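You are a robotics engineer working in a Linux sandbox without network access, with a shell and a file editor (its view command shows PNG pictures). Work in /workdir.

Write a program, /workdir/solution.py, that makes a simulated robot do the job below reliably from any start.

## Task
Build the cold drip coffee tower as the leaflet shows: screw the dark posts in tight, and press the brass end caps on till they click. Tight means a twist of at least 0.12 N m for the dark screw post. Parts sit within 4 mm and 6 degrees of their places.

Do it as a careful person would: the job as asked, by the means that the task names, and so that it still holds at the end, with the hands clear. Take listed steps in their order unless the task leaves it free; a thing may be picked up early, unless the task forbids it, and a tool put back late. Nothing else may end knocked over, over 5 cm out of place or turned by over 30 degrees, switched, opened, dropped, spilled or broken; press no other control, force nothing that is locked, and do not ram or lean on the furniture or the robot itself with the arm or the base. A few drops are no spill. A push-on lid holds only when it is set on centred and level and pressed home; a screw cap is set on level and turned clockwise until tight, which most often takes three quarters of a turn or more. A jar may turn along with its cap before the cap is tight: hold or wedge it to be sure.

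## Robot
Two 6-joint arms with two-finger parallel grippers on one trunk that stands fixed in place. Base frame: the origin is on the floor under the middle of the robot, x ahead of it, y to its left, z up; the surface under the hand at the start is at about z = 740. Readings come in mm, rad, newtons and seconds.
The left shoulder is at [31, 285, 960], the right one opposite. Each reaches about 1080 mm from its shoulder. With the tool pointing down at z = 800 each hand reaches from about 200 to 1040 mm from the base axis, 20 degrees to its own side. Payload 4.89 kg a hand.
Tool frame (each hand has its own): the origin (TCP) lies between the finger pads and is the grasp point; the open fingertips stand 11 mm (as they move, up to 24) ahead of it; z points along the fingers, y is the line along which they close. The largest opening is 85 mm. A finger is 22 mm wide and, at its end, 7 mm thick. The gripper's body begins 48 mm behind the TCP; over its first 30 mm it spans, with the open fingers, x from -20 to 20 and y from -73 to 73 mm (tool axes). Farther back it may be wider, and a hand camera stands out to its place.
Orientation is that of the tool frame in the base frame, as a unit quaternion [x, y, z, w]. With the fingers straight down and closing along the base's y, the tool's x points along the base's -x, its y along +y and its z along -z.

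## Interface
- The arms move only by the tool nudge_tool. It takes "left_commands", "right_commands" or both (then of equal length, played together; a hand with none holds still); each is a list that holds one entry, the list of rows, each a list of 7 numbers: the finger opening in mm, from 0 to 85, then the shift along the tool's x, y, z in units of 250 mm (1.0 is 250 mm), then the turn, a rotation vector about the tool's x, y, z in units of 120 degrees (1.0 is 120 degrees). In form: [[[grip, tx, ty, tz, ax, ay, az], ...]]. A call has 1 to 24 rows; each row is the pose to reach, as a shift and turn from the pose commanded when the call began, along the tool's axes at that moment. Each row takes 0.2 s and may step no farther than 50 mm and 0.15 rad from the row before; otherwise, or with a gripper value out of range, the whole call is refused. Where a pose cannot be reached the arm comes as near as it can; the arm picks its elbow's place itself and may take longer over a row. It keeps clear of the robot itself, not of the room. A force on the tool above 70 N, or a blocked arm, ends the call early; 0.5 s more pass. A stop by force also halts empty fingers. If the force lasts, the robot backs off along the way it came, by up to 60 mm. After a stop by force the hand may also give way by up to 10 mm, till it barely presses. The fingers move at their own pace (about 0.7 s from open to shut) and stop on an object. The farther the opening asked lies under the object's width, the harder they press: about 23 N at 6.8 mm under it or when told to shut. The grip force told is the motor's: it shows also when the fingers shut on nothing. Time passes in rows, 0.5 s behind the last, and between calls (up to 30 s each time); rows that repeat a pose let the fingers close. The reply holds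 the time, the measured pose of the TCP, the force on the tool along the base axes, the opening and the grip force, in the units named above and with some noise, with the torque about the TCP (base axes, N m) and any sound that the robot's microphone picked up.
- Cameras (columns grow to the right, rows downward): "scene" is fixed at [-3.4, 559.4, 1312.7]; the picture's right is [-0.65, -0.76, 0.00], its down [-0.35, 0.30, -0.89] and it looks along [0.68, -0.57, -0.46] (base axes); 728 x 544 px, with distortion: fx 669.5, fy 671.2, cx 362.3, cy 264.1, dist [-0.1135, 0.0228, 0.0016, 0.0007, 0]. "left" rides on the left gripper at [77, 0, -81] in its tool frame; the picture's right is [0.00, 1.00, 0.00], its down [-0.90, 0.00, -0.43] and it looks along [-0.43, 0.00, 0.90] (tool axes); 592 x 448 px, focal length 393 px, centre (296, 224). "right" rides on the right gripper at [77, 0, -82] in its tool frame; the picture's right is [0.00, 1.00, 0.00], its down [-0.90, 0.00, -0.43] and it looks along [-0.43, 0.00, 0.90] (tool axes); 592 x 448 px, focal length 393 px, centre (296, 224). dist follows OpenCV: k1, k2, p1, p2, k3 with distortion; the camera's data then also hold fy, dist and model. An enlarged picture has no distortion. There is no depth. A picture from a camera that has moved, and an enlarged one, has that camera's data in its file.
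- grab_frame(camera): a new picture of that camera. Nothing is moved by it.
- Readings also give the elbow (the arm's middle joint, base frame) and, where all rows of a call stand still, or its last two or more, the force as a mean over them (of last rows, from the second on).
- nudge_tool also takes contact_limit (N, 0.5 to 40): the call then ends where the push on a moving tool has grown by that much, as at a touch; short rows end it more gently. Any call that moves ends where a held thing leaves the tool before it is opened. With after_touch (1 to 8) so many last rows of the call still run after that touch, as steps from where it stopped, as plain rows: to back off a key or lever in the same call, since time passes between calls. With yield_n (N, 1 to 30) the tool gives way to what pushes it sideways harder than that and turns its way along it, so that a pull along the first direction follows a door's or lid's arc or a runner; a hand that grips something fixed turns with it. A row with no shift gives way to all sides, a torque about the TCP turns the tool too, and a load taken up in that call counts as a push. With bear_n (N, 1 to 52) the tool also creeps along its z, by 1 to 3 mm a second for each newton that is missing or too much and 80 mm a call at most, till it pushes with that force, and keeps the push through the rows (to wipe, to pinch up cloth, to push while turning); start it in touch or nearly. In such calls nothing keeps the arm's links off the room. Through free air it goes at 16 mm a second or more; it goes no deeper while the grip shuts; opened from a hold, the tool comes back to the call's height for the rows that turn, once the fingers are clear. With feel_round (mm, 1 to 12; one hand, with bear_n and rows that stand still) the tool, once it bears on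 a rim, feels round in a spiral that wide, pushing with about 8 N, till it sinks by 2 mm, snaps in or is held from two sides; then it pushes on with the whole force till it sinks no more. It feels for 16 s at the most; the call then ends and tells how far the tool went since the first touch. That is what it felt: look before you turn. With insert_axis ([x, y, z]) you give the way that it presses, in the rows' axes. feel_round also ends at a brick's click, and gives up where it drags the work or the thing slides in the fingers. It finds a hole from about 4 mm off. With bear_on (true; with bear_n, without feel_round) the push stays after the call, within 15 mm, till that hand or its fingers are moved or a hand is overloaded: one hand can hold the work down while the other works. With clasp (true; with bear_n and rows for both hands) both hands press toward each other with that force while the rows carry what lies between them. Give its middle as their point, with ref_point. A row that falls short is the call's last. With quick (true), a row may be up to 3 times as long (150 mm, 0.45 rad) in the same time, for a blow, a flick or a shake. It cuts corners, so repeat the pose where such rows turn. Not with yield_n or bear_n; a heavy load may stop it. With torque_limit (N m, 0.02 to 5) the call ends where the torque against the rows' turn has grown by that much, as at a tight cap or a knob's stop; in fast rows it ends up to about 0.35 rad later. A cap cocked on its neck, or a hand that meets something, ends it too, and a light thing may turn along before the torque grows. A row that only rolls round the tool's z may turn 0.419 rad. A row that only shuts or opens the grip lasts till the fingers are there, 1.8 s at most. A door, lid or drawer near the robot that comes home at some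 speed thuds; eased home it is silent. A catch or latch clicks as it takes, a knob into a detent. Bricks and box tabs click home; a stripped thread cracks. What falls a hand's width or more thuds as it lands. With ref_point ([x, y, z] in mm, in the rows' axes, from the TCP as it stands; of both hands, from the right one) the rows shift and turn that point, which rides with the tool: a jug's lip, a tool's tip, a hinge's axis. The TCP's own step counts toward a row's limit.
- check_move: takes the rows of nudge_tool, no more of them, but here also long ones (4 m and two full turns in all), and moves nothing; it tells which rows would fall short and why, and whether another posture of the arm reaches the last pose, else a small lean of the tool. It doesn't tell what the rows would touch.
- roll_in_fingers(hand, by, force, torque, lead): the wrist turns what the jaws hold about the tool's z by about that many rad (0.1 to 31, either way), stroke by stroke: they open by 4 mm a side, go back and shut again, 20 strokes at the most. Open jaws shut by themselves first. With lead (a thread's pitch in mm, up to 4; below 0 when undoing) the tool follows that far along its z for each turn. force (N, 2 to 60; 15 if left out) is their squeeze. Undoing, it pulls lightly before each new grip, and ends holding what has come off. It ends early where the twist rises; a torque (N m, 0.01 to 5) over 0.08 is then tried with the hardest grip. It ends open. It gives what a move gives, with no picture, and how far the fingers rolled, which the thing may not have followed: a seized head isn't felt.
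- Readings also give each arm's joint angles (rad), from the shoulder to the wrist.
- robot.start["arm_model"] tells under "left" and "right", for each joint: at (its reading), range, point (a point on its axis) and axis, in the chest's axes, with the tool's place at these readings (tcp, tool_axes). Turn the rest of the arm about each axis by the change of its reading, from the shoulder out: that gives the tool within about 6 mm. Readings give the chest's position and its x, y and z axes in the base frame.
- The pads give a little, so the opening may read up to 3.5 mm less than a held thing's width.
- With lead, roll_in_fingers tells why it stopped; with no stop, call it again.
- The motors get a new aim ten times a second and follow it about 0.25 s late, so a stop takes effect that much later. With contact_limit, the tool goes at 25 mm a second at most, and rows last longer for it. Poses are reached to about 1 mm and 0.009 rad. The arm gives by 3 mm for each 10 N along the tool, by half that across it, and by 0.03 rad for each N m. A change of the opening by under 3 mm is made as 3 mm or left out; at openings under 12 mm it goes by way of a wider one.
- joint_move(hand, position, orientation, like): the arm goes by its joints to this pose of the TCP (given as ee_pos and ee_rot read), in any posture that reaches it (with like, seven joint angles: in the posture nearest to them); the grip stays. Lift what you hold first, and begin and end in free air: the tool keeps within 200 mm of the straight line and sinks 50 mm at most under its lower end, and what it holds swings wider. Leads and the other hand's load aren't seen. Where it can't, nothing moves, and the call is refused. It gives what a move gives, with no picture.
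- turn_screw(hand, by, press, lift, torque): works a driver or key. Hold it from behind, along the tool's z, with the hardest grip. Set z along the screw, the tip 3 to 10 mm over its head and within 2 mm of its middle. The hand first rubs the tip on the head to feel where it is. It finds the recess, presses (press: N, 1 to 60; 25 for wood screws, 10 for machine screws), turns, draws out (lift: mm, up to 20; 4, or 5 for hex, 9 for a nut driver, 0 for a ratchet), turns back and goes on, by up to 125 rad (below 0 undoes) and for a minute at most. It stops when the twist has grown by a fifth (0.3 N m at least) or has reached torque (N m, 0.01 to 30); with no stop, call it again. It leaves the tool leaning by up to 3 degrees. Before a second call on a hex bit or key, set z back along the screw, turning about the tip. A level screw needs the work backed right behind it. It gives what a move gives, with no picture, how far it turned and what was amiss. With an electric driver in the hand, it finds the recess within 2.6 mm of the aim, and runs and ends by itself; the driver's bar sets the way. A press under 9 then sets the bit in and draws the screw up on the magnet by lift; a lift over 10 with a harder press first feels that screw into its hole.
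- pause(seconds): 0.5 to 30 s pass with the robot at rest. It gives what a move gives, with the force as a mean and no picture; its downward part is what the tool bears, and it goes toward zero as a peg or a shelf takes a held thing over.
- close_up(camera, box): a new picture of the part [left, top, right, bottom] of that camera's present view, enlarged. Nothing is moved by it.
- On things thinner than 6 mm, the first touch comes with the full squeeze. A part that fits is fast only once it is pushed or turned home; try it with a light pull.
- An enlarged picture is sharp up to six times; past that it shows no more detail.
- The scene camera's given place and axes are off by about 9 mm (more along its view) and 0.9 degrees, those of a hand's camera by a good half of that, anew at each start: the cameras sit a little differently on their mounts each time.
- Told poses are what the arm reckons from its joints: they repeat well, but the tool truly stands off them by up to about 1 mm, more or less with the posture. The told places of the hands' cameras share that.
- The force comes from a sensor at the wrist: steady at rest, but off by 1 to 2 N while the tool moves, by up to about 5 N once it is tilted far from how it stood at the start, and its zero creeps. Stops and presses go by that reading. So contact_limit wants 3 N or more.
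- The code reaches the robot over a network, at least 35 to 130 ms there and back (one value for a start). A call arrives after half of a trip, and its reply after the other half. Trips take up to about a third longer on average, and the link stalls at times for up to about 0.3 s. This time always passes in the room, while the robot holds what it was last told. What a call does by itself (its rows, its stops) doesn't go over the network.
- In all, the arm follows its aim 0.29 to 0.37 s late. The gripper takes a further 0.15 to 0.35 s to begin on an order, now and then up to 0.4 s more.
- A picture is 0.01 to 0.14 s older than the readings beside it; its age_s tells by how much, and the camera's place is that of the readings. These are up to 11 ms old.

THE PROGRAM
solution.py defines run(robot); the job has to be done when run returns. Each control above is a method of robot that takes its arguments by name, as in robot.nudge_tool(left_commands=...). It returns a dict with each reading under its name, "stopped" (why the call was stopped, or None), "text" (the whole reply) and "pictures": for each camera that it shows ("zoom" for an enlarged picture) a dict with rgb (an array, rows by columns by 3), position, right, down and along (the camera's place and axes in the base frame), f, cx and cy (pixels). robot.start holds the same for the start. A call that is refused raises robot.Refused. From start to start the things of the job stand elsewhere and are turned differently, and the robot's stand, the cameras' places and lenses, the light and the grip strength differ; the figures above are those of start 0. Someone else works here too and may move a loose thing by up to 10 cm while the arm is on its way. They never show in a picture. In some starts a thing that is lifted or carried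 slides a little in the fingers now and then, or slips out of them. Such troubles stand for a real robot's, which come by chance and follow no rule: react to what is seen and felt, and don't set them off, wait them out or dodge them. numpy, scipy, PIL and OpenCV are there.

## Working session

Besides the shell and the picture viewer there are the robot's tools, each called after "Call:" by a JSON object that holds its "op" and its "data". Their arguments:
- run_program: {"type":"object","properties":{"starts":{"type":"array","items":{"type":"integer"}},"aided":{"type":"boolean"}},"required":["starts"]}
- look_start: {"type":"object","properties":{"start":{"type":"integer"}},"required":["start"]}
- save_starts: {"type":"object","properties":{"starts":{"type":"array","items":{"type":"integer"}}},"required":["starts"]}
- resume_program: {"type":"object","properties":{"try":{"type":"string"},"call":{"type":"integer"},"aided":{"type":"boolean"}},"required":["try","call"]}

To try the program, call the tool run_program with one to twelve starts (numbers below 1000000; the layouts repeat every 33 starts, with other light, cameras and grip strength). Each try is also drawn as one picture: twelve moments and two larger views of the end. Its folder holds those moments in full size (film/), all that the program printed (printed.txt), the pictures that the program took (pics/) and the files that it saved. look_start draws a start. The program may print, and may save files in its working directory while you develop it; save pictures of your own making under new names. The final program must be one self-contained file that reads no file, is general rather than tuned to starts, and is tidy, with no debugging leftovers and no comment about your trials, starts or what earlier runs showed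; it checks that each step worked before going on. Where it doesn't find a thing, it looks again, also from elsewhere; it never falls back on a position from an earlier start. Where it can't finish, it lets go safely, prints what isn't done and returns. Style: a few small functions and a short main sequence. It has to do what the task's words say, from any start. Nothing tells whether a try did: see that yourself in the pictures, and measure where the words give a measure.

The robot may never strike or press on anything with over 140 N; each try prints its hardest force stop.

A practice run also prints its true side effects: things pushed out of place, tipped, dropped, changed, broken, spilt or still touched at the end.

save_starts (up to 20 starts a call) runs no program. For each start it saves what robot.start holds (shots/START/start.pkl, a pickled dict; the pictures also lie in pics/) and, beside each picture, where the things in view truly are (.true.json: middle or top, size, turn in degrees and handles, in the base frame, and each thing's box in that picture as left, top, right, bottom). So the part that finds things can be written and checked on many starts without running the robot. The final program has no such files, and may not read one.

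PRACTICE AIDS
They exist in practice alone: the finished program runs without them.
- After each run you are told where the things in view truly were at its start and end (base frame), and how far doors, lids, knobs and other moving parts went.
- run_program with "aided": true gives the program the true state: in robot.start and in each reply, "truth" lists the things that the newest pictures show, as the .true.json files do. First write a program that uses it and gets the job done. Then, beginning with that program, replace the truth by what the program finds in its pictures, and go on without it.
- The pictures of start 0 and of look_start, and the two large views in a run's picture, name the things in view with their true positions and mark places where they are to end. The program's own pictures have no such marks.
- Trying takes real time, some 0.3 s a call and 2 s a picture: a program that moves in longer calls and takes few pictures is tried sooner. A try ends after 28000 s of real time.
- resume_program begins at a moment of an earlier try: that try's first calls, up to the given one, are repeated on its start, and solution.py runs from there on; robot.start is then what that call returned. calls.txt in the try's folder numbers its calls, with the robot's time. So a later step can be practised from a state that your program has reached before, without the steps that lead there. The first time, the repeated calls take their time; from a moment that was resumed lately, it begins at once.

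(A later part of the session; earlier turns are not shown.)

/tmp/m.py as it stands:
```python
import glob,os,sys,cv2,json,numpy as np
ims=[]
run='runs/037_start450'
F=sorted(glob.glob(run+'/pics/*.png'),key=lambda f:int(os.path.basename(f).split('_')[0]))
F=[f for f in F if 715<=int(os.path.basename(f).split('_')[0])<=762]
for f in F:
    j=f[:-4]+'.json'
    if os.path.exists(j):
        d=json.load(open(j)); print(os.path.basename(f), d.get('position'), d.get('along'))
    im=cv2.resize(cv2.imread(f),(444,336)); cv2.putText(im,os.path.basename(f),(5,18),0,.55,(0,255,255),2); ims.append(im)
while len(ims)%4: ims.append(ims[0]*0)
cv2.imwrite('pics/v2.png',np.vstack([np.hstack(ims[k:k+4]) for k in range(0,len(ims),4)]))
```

View /workdir/pics/v2.png

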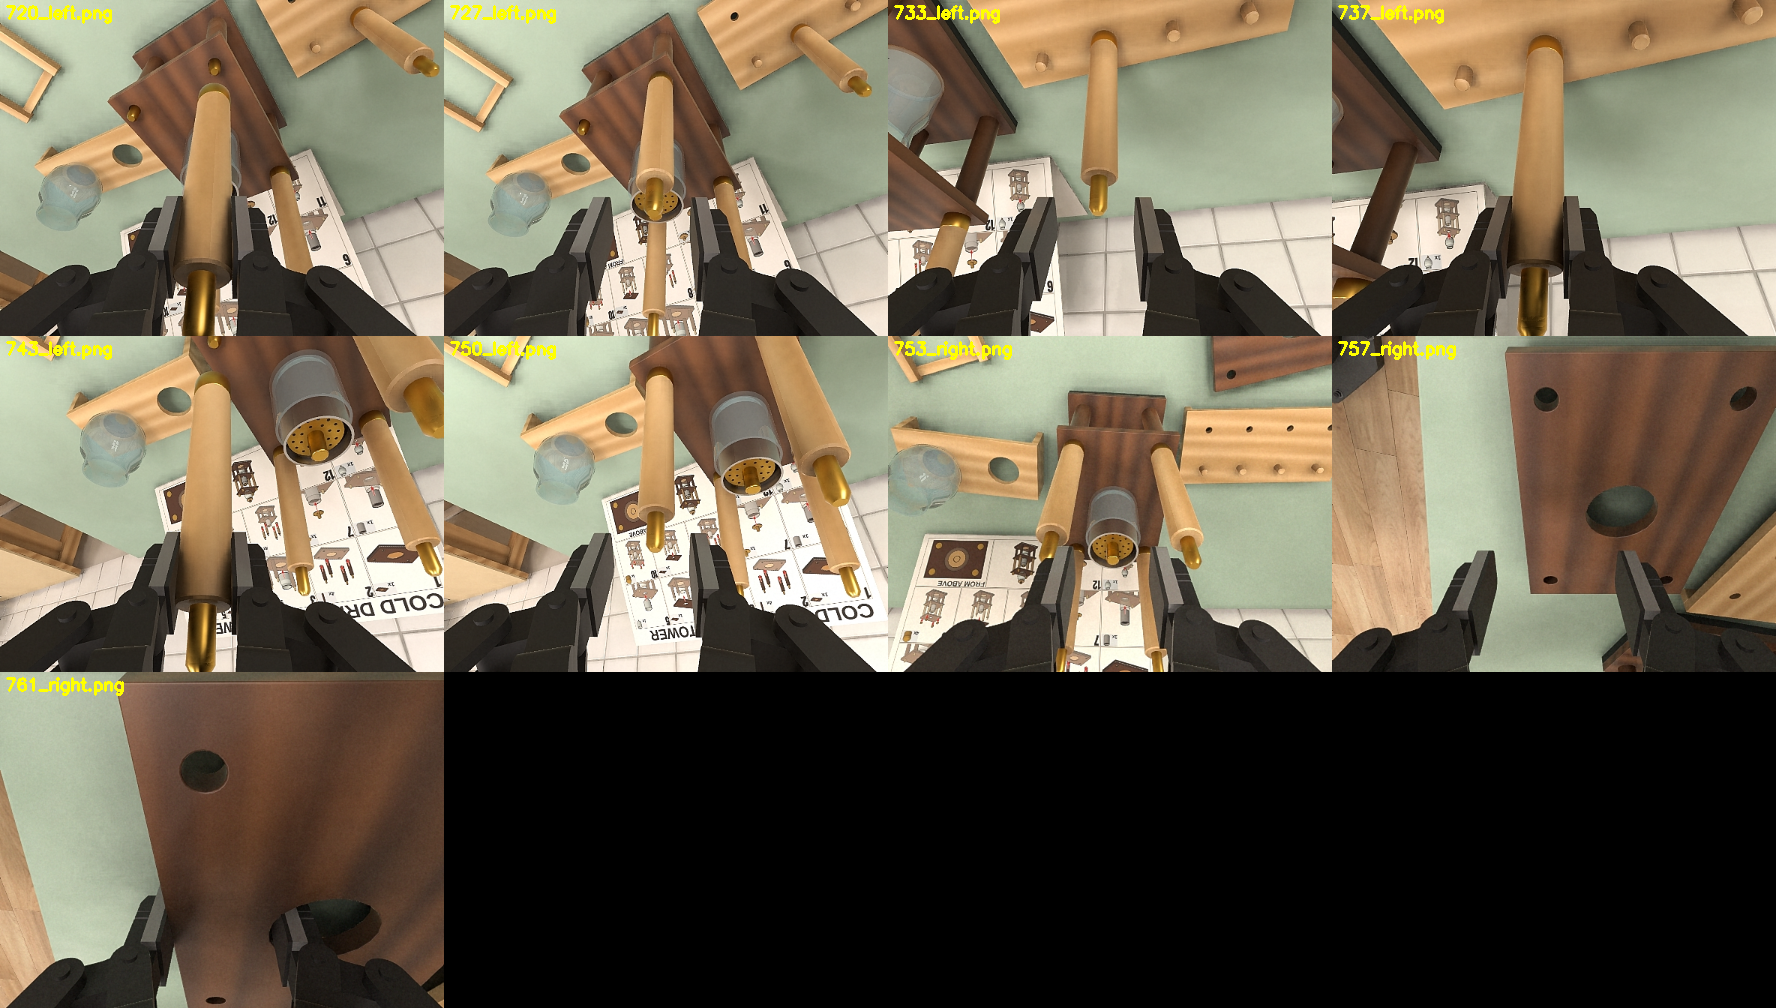

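```bash
cd /workdir && sed -i 's/715<=/765<=/; s/<=762/<=826/' /tmp/m.py && python /tmp/m.py
```

```text
767_right.png [790.0, -75.8, 1126.9] [0.6594, -0.0386, -0.7508]
775_right.png [769.3, -73.0, 1147.2] [0.665, -0.0408, -0.7457]
778_left.png [609.4, -39.1, 1211.7] [0.8254, 0.003, -0.5647]
782_left.png [563.0, 423.6, 825.0] [0.9411, 0.0047, -0.338]
786_left.png [612.3, 424.6, 775.0] [0.9436, 0.0037, -0.3311]
794_left.png [860.9, 69.5, 1091.5] [0.7884, -0.5171, -0.3333]
802_left.png [819.6, 96.8, 1102.0] [0.7886, -0.518, -0.3314]
805_right.png [648.4, -38.6, 1258.6] [0.7099, -0.0054, -0.7043]
809_right.png [528.1, 270.7, 863.0] [0.5836, 0.5808, -0.5674]
813_right.png [552.6, 296.7, 802.3] [0.5836, 0.5864, -0.5618]
819_right.png [448.2, -258.1, 1193.7] [0.2211, -0.1563, -0.9627]
821_right.png [424.3, -549.4, 1192.8] [0.2653, -0.0015, -0.9642]
823_right.png [446.7, -182.3, 1193.2] [0.2166, 0.1542, -0.964]
825_right.png [657.7, -39.4, 1193.1] [0.2144, -0.154, -0.9646]
```

View /workdir/pics/v2.png

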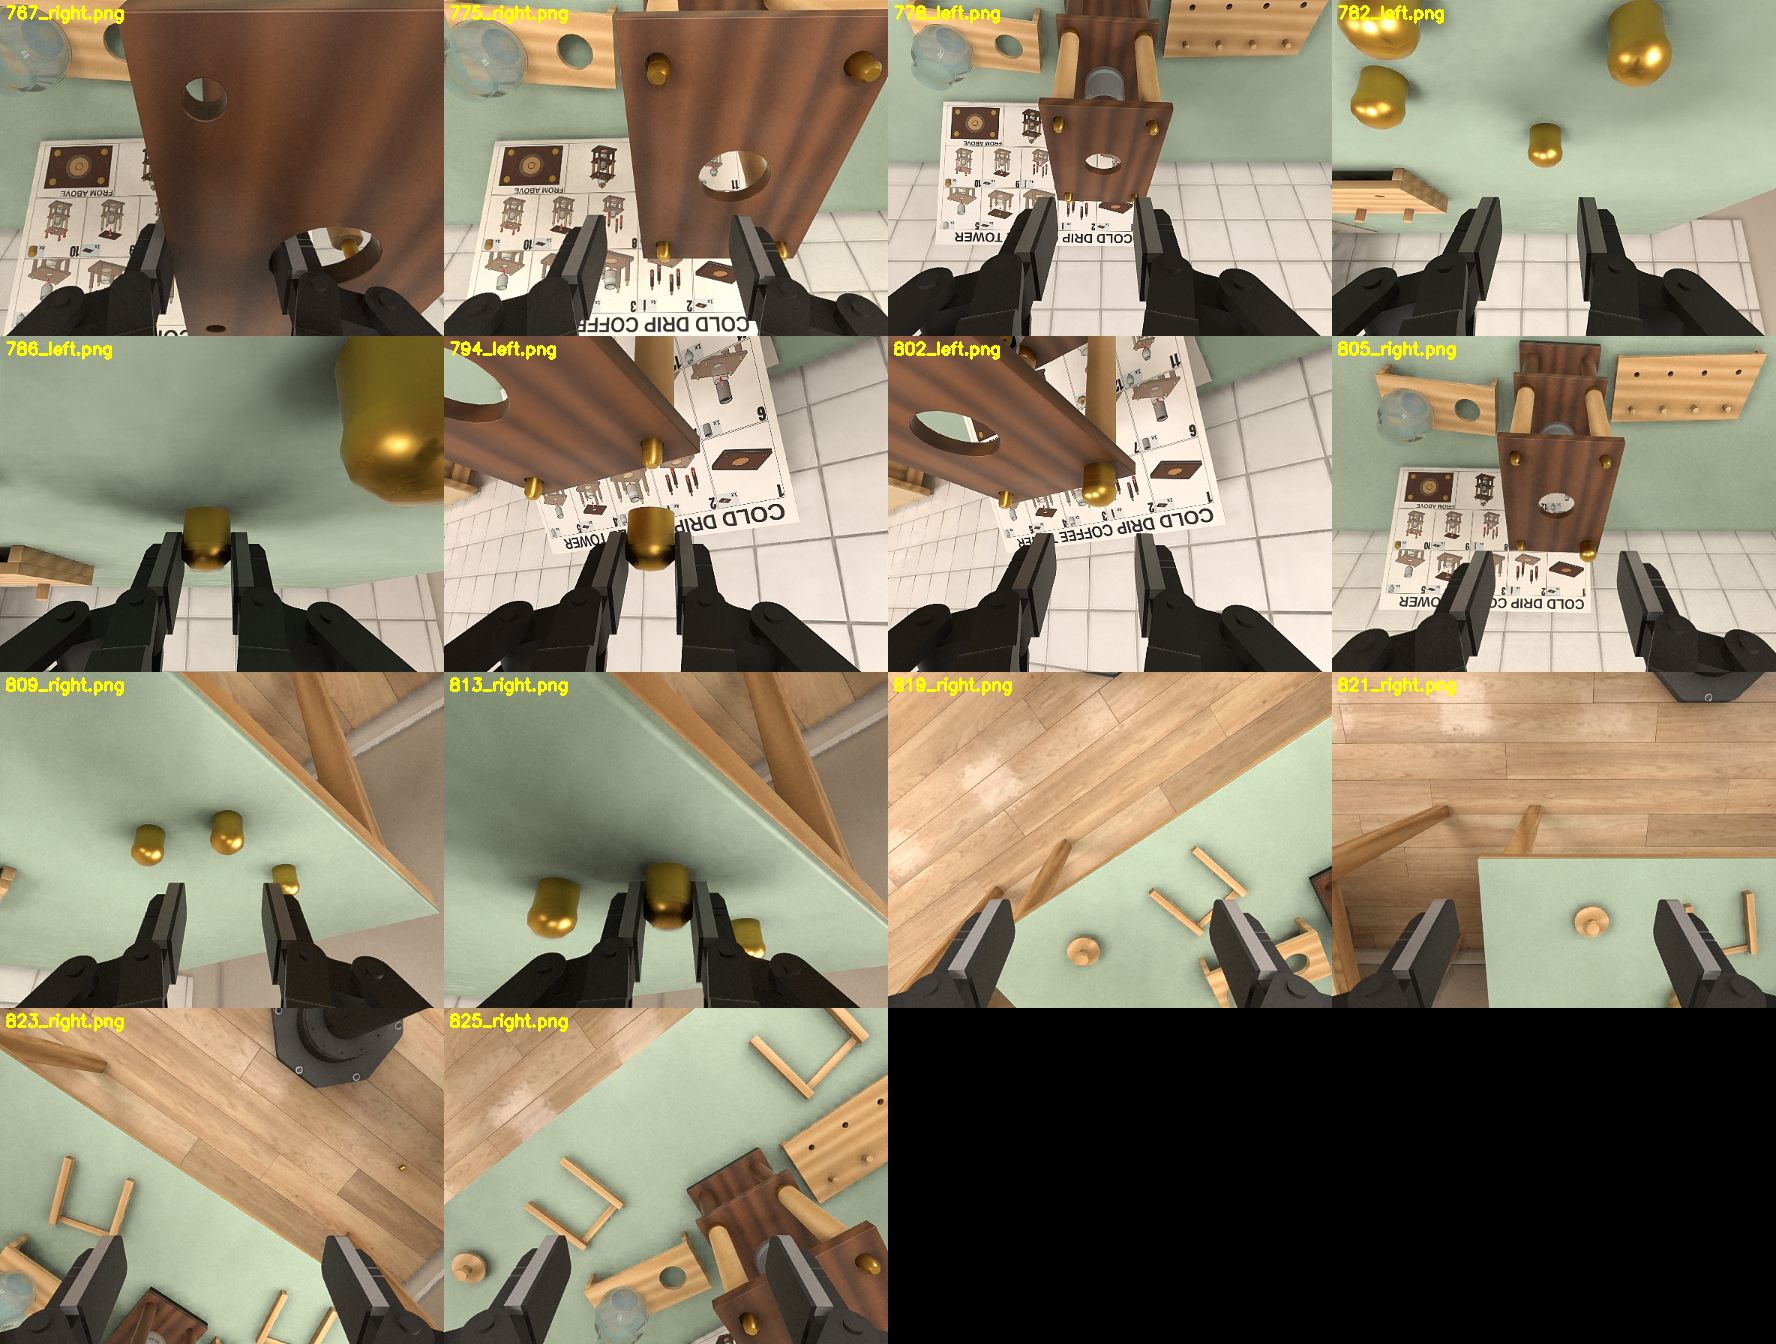

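```bash
cd /workdir; cat dev/hooks.py; ls dev; ls runs | awk -F_ '{print $1}' | uniq -c | tail -20; ls runs/034_* | head -20; nproc
```

```text
# ================= dev hooks =================
import builtins, time, pickle, functools, traceback, os
_t0=time.time(); _S={'t':0,'pic':0,'room':None,'calls':0}
def log(*a):
    builtins.print('[%4.0f|%4.0f|c%d]'%(time.time()-_t0,_S['t'],_S['calls']),*a,file=open('log.txt','a'))
def print(*a): log('PRINT',*a); builtins.print(*a)
def P(T): return '(%.1f %.1f %.1f y%.1f t%.1f)'%(*T[:3,3],yaw_of(T)/DEG,tilt_of(T)/DEG)
def Q(h,T): q=h.config(T); return '(%.1f %.1f %.1f y%.0f t%.0f)'%(*q[:3],q[3]/DEG,q[4]/DEG)
def wrapf(name,fmt,owner=None):
    f=getattr(owner,name) if owner else globals()[name]
    def g(*a,**k):
        t=time.process_time(); r=f(*a,**k); m=fmt(r,*a,**k)
        if m: log(name,m,'%.1fs'%(time.process_time()-t) if time.process_time()-t>1 else '')
        return r
    setattr(owner,name,g) if owner else globals().__setitem__(name,g)
_read=Hand.read
def _rd(s,r): _read(s,r); _S['t']=r['t']; s.last=r
Hand.read=_rd
_play=Hand.play
def _pl(s,poses,**k):
    _S['calls']+=1
    try: return _play(s,poses,**k)
    finally:
        r=s.last
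        log('  play',s.name[0],len(poses),k or '',Q(s,s.pose),'err',(s.pose-poses[-1])[:3,3].round(1),'g%.0f w%.1f sq%.0f'%(s.grip,s.width,s.squeeze),r[s.name+'_ft_force'],'tw',s.twist,r.get('heard') or '',(r['stopped'] or '')[-60:])
Hand.play=_pl
KINDS={k.name:k for k in KIT+[BATTEN]}
def snap(room): return dict(things=[(t.kind.name,t.pose) for t in room.things],tower=[room.things.index(t) for t in room.tower()],table=room.table,floor=room.floor,
    seats=[(s.kind.name,s.offset,room.things.index(s.part) if s.part in room.things else None) for s in room.seats],
    hands=[dict(name=h.name,mount=h.mount,mount_error=h.mount_error,table_tint=h.table_tint,width=h.width,grip=h.grip,pose=h.pose,load=h.load and (h.load.kind.name,h.load.pose)) for h in room.hands])
_pic=Hand.picture
def _pi(s):
    _S['calls']+=1; r=s.robot.grab_frame(camera=s.name); v=View(s,r['pictures'][s.name]); _S['truth']=r.get('truth'); v.n=_S['calls']; log('  picture',s.name,v.n)
    pickle.dump((v.n,s.name,snap(_S['room'])),open('states.pkl','ab')); return v
Hand.picture=_pi
_ri=Room.__init__
def _rinit(s,r): _ri(s,r); _S['room']=s
Room.__init__=_rinit
_follow=follow
def follow(group,views,screens,freedom):
    b=group[0].pose; r=_follow(group,views,screens,freedom); a=group[0].pose
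    if screens or not _S['room'].hands[0].load and not _S['room'].hands[1].load: log(' follow',group[0].kind.name,len(group),'views',len(views),'score %.2f'%r,'moved',(apply(a,group[0].kind.middle)-apply(b,group[0].kind.middle)).round(1),(turn_of(a@inv(b))/DEG).round(1),P(a),terr(group[0])); return r
wrapf('find',lambda r,kind,views,table,known,*a,**k:kind.name+' '+(P(r.pose)+' %.2f'%match([r],facing(r,views),known) if r else 'NONE'))
wrapf('calibrate',lambda r,h,*a:'%s %s %s'%(h.name,h.mount_error[:3,3].round(1),(turn_of(h.mount_error)/DEG).round(2)))
wrapf('best_plan',lambda p,room,parts,goal,*a:(parts[0].thing.kind.name if parts else '')+(' cost %.1f %s w%.0f hc%.1f from %s pick %s lift %d place %s drop %d stroke %.1f'%(p.cost,p.hand.name,p.hold.width,p.hold.cost,P(p.thing.pose),Q(p.hand,p.pick),p.lift,Q(p.hand,p.place),p.drop,p.stroke) if p else ' NONE'))
wrapf('best_drag',lambda d,room,t:t.kind.name+P(t.pose)+(' cost %.1f %s %s %s'%(d.cost,d.hand.name,Q(d.hand,d.tool),d.shift.round()) if d else ' NONE'))
wrapf('twist_taken',lambda r,*a:'%.2f'%r)
wrapf('lower',lambda r,*a:'high %.1f'%r)
wrapf('press_home',lambda r,*a:str(r))
wrapf('screw_tight',lambda r,h,*a:'done twist %.2f'%h.twist)
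wrapf('install',lambda r,room,plan,seat:'DONE '+seat.kind.name+' '+P(seat.part.pose))
wrapf('set_aside',lambda r,room,t,*a,**k:t.kind.name+' '+str(r))
def terr(t):
    T=_S.get('truth')
    if not T: return ''
    T=T['things'] if isinstance(T,dict) else T
    x=min(T,key=lambda x:norm(t.middle-x['centre'])); d=x['centre']-t.middle
    return 'TRUE%s t%s'%(d.round(1),x.get('tilt')) if norm(d)<30 else ''
def _slid(r,h,v):
    h0=Thing(r.kind,v.tool@h.first_sight[1]); sw=turn_of(inv(h.first_sight[1])@h.load.pose)[1]/DEG; return '%s slid %.1f nominal %s'%(r.kind.name,h.slide,terr(h0))+(' swing %.0f'%sw if abs(sw)>.1 else '')
wrapf('inspect_load',_slid)
wrapf('swing_of',lambda r,p,v:'%.0f match %.2f -> %.2f %s'%(r[1]/DEG,match([p],[v],[]),match([r[0]],[v],[]),terr(r[0])))
wrapf('in_the_way',lambda r,room,t:t.kind.name if r else '')
_run=run
def run(robot):
    try: (globals().get('DEVRUN') or _run)(robot)
    except BaseException: log(traceback.format_exc()); raise
    import resource; log('peak MB',resource.getrusage(resource.RUSAGE_SELF).ru_maxrss//1024)
hooks.py
lib0.py
m1.py
m2.py
mkworld.py
off.py
old_p3.py
p1_geometry.py
p2_kinds.py
p3_vision.py
p4_search.py
p5_arm.py
p6_plan.py
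p7_task.py
plot.py
resume.txt
sg.py
sp.py
sv.py
t_b.py
t_base.py
t_bat.py
t_c.py
t_cal.py
t_cz.py
t_drop.py
t_end.py
t_find.py
t_fing.py
t_holds.py
t_leaf.py
t_off.py
t_plan.py
t_plates.py
t_prof.py
t_scores.py
t_slide.py
t_slips.py
t_survey.py
tumble.txt
util.py
v.py
x_caps.py
x_cocked.py
x_resume.py
x_survey.py
x_tumble.py
      4 018
      4 019
      8 020
      8 021
      8 022
      8 023
      1 024
      1 025
      8 026
     10 027
      1 028
      1 029
     12 030
      4 031
     12 032
      1 033
      1 034
     12 035
     12 036
      9 037
calls.txt
film
film.png
log.txt
pics
printed.txt
solution.py
states.pkl
2
```

```bash
cd /workdir && grep -l "slipped" runs/0[23]*/printed.txt | wc -l; for f in $(grep -l "slipped" runs/02[5-9]*/log.txt runs/03*/log.txt 2>/dev/null); do echo "== $f"; grep -B3 "slipped" $f | cut -c1-190; done | head -150
```

```text
53
== runs/025_start32/log.txt
[ 364|1649|c539]   picture right 539
[ 366|1651|c540]   play r 8  (920.8 -247.8 838.7 y0 t15) err [ 0.5 -0.3 -0.1] g52 w55.9 sq19 [0.6, 0.2, -1.1] tw -0.01  
[ 368|1654|c541]   play r 14  (920.3 -247.9 919.3 y0 t15) err [ -0.5  -0.1 -73.9] g52 w52.8 sq0 [0.1, -0.2, -1.0] tw 0.0  ng left the tool; the commanded pose is now the measured one
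[ 368|1654|c541] PRINT Trouble: the part slipped out of the fingers.
== runs/026_start12/log.txt
[ 681|1043|c280]   play r 7  (651.7 -74.8 911.6 y5 t15) err [-0.1  0.2 -0.6] g60 w63.9 sq16 [0.7, -0.4, 0.0] tw 0.01  
[ 681|1043|c280] TUMBLE carafe (653.0 -74.8 871.0 y4.6 t0.2)
[ 682|1044|c281]   play r 1  (651.7 -74.9 911.4 y5 t15) err [ 0.  -0.1 -0.2] g65 w65.1 sq0 [0.8, -0.3, 0.8] tw 0.0 thud 
[ 682|1044|c281] PRINT Trouble: the part slipped out of the fingers.
--
[ 831|1285|c390]   play r 3  (822.9 -72.1 849.5 y60 t0) err [ 0.2 -0.1  0. ] g52 w54.7 sq18 [0.2, -0.2, -0.2] tw -0.08  
[ 831|1285|c390] TUMBLE funnel (822.8 -71.8 775.5 y59.9 t0.2)
[ 832|1286|c391]   play r 1  (822.9 -72.1 849.4 y60 t0) err [ 0.   0.  -0.1] g56 w56.4 sq0 [0.2, -0.3, 0.4] tw -0.08  
[ 832|1286|c391] PRINT Trouble: the part slipped out of the fingers.
--
[ 950|1472|c482]   play r 10  (830.9 -103.5 1020.3 y20 t-0) err [ 0.3 -0.2  0.2] g44 w48.3 sq16 [0.8, -1.0, -0.4] tw -0.03  
[ 950|1472|c482] TUMBLE basket (830.8 -103.7 943.0 y20.0 t0.2)
[ 951|1473|c483]   play r 1  (830.9 -103.5 1020.2 y20 t-0) err [ 0.   0.  -0.1] g50 w50.4 sq0 [0.8, -1.0, 0.3] tw -0.02 thud 
[ 951|1473|c483] PRINT Trouble: the part slipped out of the fingers.
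--
[1388|1797|c606]   play r 7  (845.3 -274.5 884.1 y-45 t-0) err [ 0.2 -0.5  0. ] g8 w11.5 sq18 [0.5, -1.3, 0.9] tw -0.02  
[1388|1797|c606] TUMBLE screen (845.2 -274.5 844.8 y-45.2 t0.1)
[1389|1799|c607]   play r 1  (845.4 -274.6 884.0 y-45 t-0) err [ 0.1 -0.1 -0.1] g13 w12.9 sq0 [0.5, -1.1, 1.1] tw -0.01  
[1389|1799|c607] PRINT Trouble: the part slipped out of the fingers.
== runs/026_start16/log.txt
[ 347| 404|c123]   play l 3  (792.7 138.7 911.6 y48 t15) err [ 0.   0.  -0.3] g18 w22.0 sq21 [0.2, 0.2, 0.5] tw -0.01  
[ 347| 404|c123] TUMBLE dark post (794.7 141.1 809.3 y48.1 t0.1)
[ 347| 406|c124]   play l 1  (792.7 138.7 911.7 y48 t15) err [0.  0.  0.1] g24 w24.1 sq0 [-0.1, 0.3, 1.2] tw -0.02  
[ 347| 406|c124] PRINT Trouble: the part slipped out of the fingers.
--
[ 873|1383|c428]   play r 14  (735.7 -90.9 1041.4 y6 t-0) err [0.4 0.2 0.1] g44 w47.6 sq17 [0.9, -0.8, -1.6] tw 0.01  
[ 873|1383|c428] TUMBLE basket (735.5 -90.8 964.1 y6.4 t0.2)
[ 874|1384|c429]   play r 1  (735.6 -91.2 1042.0 y6 t-0) err [-0.1 -0.3  0.6] g49 w49.3 sq0 [1.1, -0.6, -1.4] tw 0.01  
[ 874|1384|c429] PRINT Trouble: the part slipped out of the fingers.
== runs/026_start18/log.txt
[ 466| 601|c172]   play l 3  (818.6 190.2 921.1 y10 t15) err [ 0.2 -0.1 -0.2] g18 w22.1 sq19 [0.0, -0.2, -0.4] tw 0.02  
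[ 466| 601|c172] TUMBLE dark post (822.0 191.2 818.8 y10.3 t0.4)
[ 466| 603|c173]   play l 1  (818.6 190.2 921.1 y10 t15) err [0. 0. 0.] g24 w24.1 sq0 [0.1, 0.1, 0.0] tw 0.01  
[ 466| 603|c173] PRINT Trouble: the part slipped out of the fingers.
--
[ 815|1247|c372]   play r 12  (631.5 36.0 932.5 y38 t0) err [ 0.4  0.7 -0.8] g38 w41.6 sq19 [0.1, 1.1, -1.3] tw 0.0  
[ 815|1247|c372] TUMBLE plate (656.8 3.7 919.1 y38.1 t0.1)
[ 816|1248|c373]   play r 1  (631.6 35.9 932.7 y38 t0) err [ 0.1 -0.1  0.2] g43 w43.2 sq0 [-0.2, 0.7, 0.1] tw 0.0  
[ 816|1248|c373] PRINT Trouble: the part slipped out of the fingers.
--
[ 982|1489|c481]   play r 4  (597.6 -492.8 867.5 y-15 t-15) err [ 0.5  0.1 -0.2] g44 w47.9 sq19 [0.6, 1.4, -1.4] tw 0.03  
[ 982|1489|c481] TUMBLE basket (595.6 -492.1 790.4 y-15.3 t0.1)
[ 983|1490|c482]   play r 1  (597.7 -492.8 867.4 y-15 t-15) err [ 0.1  0.  -0.1] g49 w50.2 sq0 [0.7, 1.4, -0.5] tw 0.03 thud 
[ 983|1490|c482] PRINT Trouble: the part slipped out of the fingers.
== runs/026_start21/log.txt
[ 386| 472|c164]   play r 3  (959.4 -95.3 930.3 y71 t30) err [ 0.  -0.4  0.3] g18 w22.1 sq17 [-0.8, -0.2, 0.8] tw -0.12  
[ 386| 472|c164] TUMBLE dark post (961.1 -89.8 829.1 y71.2 t0.2)
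[ 386| 474|c165]   play r 1  (959.5 -95.2 930.3 y71 t30) err [0.1 0.1 0. ] g24 w24.1 sq0 [-0.5, -0.5, 0.9] tw -0.09  
[ 386| 474|c165] PRINT Trouble: the part slipped out of the fingers.
--
[ 908|1412|c448]   picture right 448
[ 909|1414|c449]   play r 8  (716.9 -67.3 838.1 y15 t15) err [-0.6  0.  -0.4] g52 w55.8 sq17 [-0.7, 0.7, -1.9] tw -0.07  
[ 911|1417|c450]   play r 14  (717.3 -66.9 915.1 y15 t15) err [  0.4   0.4 -78.1] g52 w52.4 sq0 [-0.6, 0.5, -1.6] tw -0.05  ng left the tool; the commanded pose is now the measured one
[ 911|1417|c450] PRINT Trouble: the part slipped out of the fingers.
--
[1104|1610|c537]   play r 4  (980.4 -196.5 867.0 y-9 t30) err [-0.5  0.5 -0.5] g44 w47.6 sq16 [-0.1, 0.7, -3.3] tw -0.08  
[1104|1610|c537] TUMBLE basket (984.5 -197.1 790.8 y-9.1 t0.1)
[1104|1611|c538]   play r 1  (980.5 -196.5 867.3 y-9 t30) err [0.1 0.  0.3] g49 w49.0 sq0 [-0.4, 0.6, -2.4] tw -0.07  
[1104|1611|c538] PRINT Trouble: the part slipped out of the fingers.
--
[2022|2389|c830]   play r 1  (672.8 -92.9 776.4 y9 t-31) err [ 0.1  0.  -0.1] g41 w46.9 sq18 [0.1, -1.6, 0.5] tw -0.1  
[2023|2389|c831]   picture right 831
[2024|2391|c832]   play r 8  (673.0 -92.7 811.1 y9 t-31) err [ 0.2  0.2 -0.3] g41 w40.5 sq0 [-0.2, -1.7, -0.6] tw -0.13  ng left the tool; the commanded pose is now the measured one
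[2024|2391|c832] PRINT Trouble: the part slipped out of the fingers.
== runs/026_start26/log.txt
[ 720|1064|c282]   play r 6  (792.5 -458.2 981.9 y-27 t-15) err [0.2 0.6 0.3] g60 w63.6 sq17 [-0.7, -0.5, 0.4] tw -0.02  
[ 720|1064|c282] TUMBLE carafe (791.3 -457.6 941.3 y-26.6 t0.1)
[ 721|1066|c283]   play r 1  (792.6 -458.3 981.9 y-27 t-15) err [ 0.1 -0.1  0. ] g65 w65.1 sq0 [-0.9, -0.3, 0.8] tw -0.03 thud 
[ 721|1066|c283] PRINT Trouble: the part slipped out of the fingers.
--
[ 964|1459|c451]   play r 9  (613.8 -179.2 1040.5 y11 t-15) err [ 1.2  0.2 -0.6] g44 w48.1 sq19 [-1.4, -0.6, 0.7] tw 0.01  
[ 964|1459|c451] TUMBLE basket (611.8 -179.7 963.4 y11.0 t0.1)
[ 965|1461|c452]   play r 1  (613.8 -179.0 1040.5 y11 t-15) err [0.  0.2 0. ] g50 w49.6 sq0 [-1.1, -0.6, 1.1] tw 0.01 thud 
[ 965|1461|c452] PRINT Trouble: the part slipped out of the fingers.
== runs/026_start28/log.txt
[ 696|1031|c284]   play r 3  (737.7 -463.5 820.5 y-45 t-15) err [-0.4  0.1 -0.1] g60 w63.6 sq18 [0.5, -0.1, -0.3] tw 0.0  
[ 696|1031|c284] TUMBLE carafe (736.7 -462.6 779.9 y-45.0 t0.0)
[ 696|1032|c285]   play r 1  (737.7 -463.5 820.6 y-45 t-15) err [0.  0.  0.1] g65 w65.2 sq0 [0.5, -0.1, 0.2] tw 0.0  
[ 696|1032|c285] PRINT Trouble: the part slipped out of the fingers.
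--
[ 797|1213|c376]   play l 14  (673.6 -143.5 831.8 y-43 t-0) err [ 0.5 -0.1 -0.5] g38 w41.6 sq17 [-0.7, 0.2, -0.2] tw 0.0  
[ 797|1213|c376] TUMBLE plate (645.6 -173.6 818.8 y-42.9 t0.5)
[ 797|1214|c377]   play l 1  (673.6 -143.6 832.0 y-43 t-0) err [ 0.  -0.1  0.2] g43 w42.8 sq0 [-0.7, 0.2, 1.3] tw 0.01  
[ 797|1214|c377] PRINT Trouble: the part slipped out of the fingers.
--
[ 931|1442|c489]   play r 14  (667.4 -236.8 880.2 y3 t15) err [ 0.8  0.1 -1.3] g44 w47.6 sq18 [-0.3, -1.9, -0.4] tw 0.06  
[ 931|1442|c489] TUMBLE basket (669.4 -237.4 803.1 y3.3 t0.6)
[ 932|1443|c490]   play r 1  (666.9 -235.8 881.3 y3 t15) err [-0.5  1.   1.1] g49 w49.6 sq0 [-0.3, -1.8, 0.0] tw 0.07  
[ 932|1443|c490] PRINT Trouble: the part slipped out of the fingers.
--
[1299|1750|c624]   play l 3  (858.5 262.8 947.5 y19 t15) err [0.3 0.  0.6] g18 w22.0 sq17 [0.9, 1.1, 0.5] tw -0.02  
[1299|1750|c624] TUMBLE pale post (861.2 264.3 823.2 y19.2 t0.3)
[1300|1752|c625]   play l 1  (858.5 262.8 947.4 y19 t15) err [ 0.   0.  -0.1] g24 w24.0 sq0 [0.8, 0.9, 1.1] tw -0.02  
[1300|1752|c625] PRINT Trouble: the part slipped out of the fingers.
--
[1818|2381|c892]   play r 8  (744.3 -77.2 1187.0 y18 t15) err [0.4 0.1 0. ] g50 w53.6 sq18 [0.4, -1.6, -2.1] tw 0.05  
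[1818|2381|c892] TUMBLE globe (745.6 -76.9 1055.0 y18.2 t0.2)
[1819|2382|c893]   play r 1  (744.2 -77.1 1186.7 y18 t15) err [-0.1  0.1 -0.3] g55 w55.2 sq0 [0.5, -1.3, -0.8] tw 0.05 thud 
[1819|2382|c893] PRINT Trouble: the part slipped out of the fingers.
== runs/026_start30/log.txt
[ 210| 161|c69]   play r 6  (786.9 -4.8 902.5 y41 t15) err [ 0.3 -0.   0.1] g18 w21.2 sq18 [0.4, -0.6, -0.7] tw 0.05  
[ 210| 161|c69] TUMBLE dark post (787.6 -4.6 806.9 y40.5 t0.3)
[ 210| 163|c70]   play r 1  (786.9 -4.7 902.5 y41 t15) err [0.  0.1 0. ] g23 w23.2 sq0 [0.9, -0.3, -0.1] tw 0.06  
[ 210| 163|c70] PRINT Trouble: the part slipped out of the fingers.
--
[ 841|1277|c392]   play r 5  (925.9 -510.9 871.6 y-15 t15) err [ 0.6 -0.3 -0.3] g52 w55.6 sq18 [-0.1, -0.6, -0.4] tw 0.03  
[ 841|1277|c392] TUMBLE funnel (925.9 -510.5 808.4 y-14.9 t0.3)
[ 841|1278|c393]   play r 1  (926.0 -511.0 871.5 y-15 t15) err [ 0.1 -0.1 -0.1] g57 w58.0 sq0 [-0.1, -0.6, 0.2] tw 0.02  
[ 841|1278|c393] PRINT Trouble: the part slipped out of the fingers.
--
[ 960|1456|c480]   play r 16  (699.7 -377.8 881.4 y-30 t-0) err [-0.4  0.8 -0.5] g44 w47.2 sq19 [-0.4, -0.2, -0.7] tw 0.0  
[ 960|1456|c480] TUMBLE basket (699.4 -377.7 804.1 y-30.1 t0.2)
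[ 961|1458|c481]   play r 1  (699.7 -377.9 881.3 y-30 t-0) err [ 0.  -0.1 -0.1] g49 w48.4 sq0 [-0.3, -0.5, 0.0] tw 0.0  
[ 961|1458|c481] PRINT Trouble: the part slipped out of the fingers.
--
[1441|1920|c679]   play l 7  (650.4 94.5 863.1 y-1 t0) err [-0.6  0.4  0.1] g68 w71.6 sq19 [-0.9, -0.1, -0.5] tw 0.0  
[1441|1920|c679] TUMBLE plate (649.2 38.5 856.6 y88.7 t0.2)
[1442|1922|c680]   play l 1  (650.4 94.4 863.1 y-1 t0) err [ 0.  -0.1  0. ] g73 w73.6 sq0 [-0.9, 0.5, 0.8] tw 0.0 thud 
[1442|1922|c680] PRINT Trouble: the part slipped out of the fingers.
== runs/026_start36/log.txt
[ 840|1311|c409]   play r 9  (828.3 -385.2 1040.6 y-4 t15) err [ 0.2 -0.3 -0.5] g44 w47.2 sq18 [0.6, -0.5, -1.2] tw 0.08  
[ 840|1311|c409] TUMBLE basket (831.0 -385.4 963.6 y-4.1 t0.4)
[ 841|1312|c410]   play r 1  (828.3 -385.3 1040.8 y-4 t15) err [ 0.  -0.1  0.2] g49 w48.8 sq0 [0.6, -0.6, -0.4] tw 0.09 thud, thud 
[ 841|1312|c410] PRINT Trouble: the part slipped out of the fingers.
== runs/027_start200/log.txt
[1005|1435|c441]   play l 12  (804.6 285.2 939.3 y-30 t15) err [-0.5 -0.1  0. ] g18 w22.0 sq16 [0.5, 0.1, -0.4] tw 0.01  
[1008|1440|c442]   play l 17  (692.3 119.4 939.5 y-37 t15) err [0.9 0.  0.2] g18 w22.0 sq18 [0.5, 0.4, -0.7] tw 0.01  
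[1009|1441|c443]   play l 11  (692.2 119.8 1002.5 y-38 t15) err [  0.8   0.4 -61.8] g18 w18.0 sq0 [1.6, 0.2, 1.3] tw -0.01 thud ng left the tool; the commanded pose is now the measured one
[1009|1441|c443] PRINT Trouble: the part slipped out of the fingers.
== runs/027_start203/log.txt
[1347|1919|c643]   picture left 643
[1348|1921|c644]   play l 8  (570.9 433.9 806.2 y15 t0) err [0.1 0.1 0.5] g19 w22.5 sq17 [-0.2, -0.5, 0.2] tw -0.03  
[1355|1926|c645]   play l 15  (570.5 433.5 975.9 y15 t0) err [-0.4 -0.4 -0.3] g19 w18.8 sq0 [-0.5, -0.2, 0.2] tw -0.03 thud, thud ng left the tool; the commanded pose is now the measured one
[1355|1926|c645] PRINT Trouble: the part slipped out of the fingers.
== runs/027_start204/log.txt
[ 949|1364|c444]   play r 1  (866.8 -321.9 778.9 y-0 t-0) err [-0.1 -0.1  0.1] g8 w11.5 sq17 [2.0, -0.1, 0.8] tw 0.01  
[ 950|1364|c445]   picture right 445
[ 950|1366|c446]   play r 8  (866.8 -321.6 812.5 y-0 t-0) err [ 0.   0.3 -1.4] g8 w8.7 sq0 [1.6, 0.8, 0.1] tw -0.01  ng left the tool; the commanded pose is now the measured one
[ 950|1366|c446] PRINT Trouble: the part slipped out of the fingers.
--
[1323|1868|c672]   play l 5  (745.8 457.8 836.2 y15 t15) err [ 0.3 -0.3  0.7] g19 w22.3 sq18 [0.5, 0.1, -1.6] tw 0.0  
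[1325|1873|c673]   play l 19  (768.1 230.0 834.2 y-7 t15) err [ 0.3 -0.2 -1.3] g19 w22.3 sq17 [1.0, 0.3, -1.2] tw -0.02  
[1326|1876|c674]   play l 21  (767.9 230.6 1016.7 y-8 t15) err [  0.1   0.4 -70. ] g19 w19.2 sq0 [0.9, 0.1, -1.3] tw -0.02 thud ng left the tool; the commanded pose is now the measured one
[1326|1876|c674] PRINT Trouble: the part slipped out of the fingers.
```

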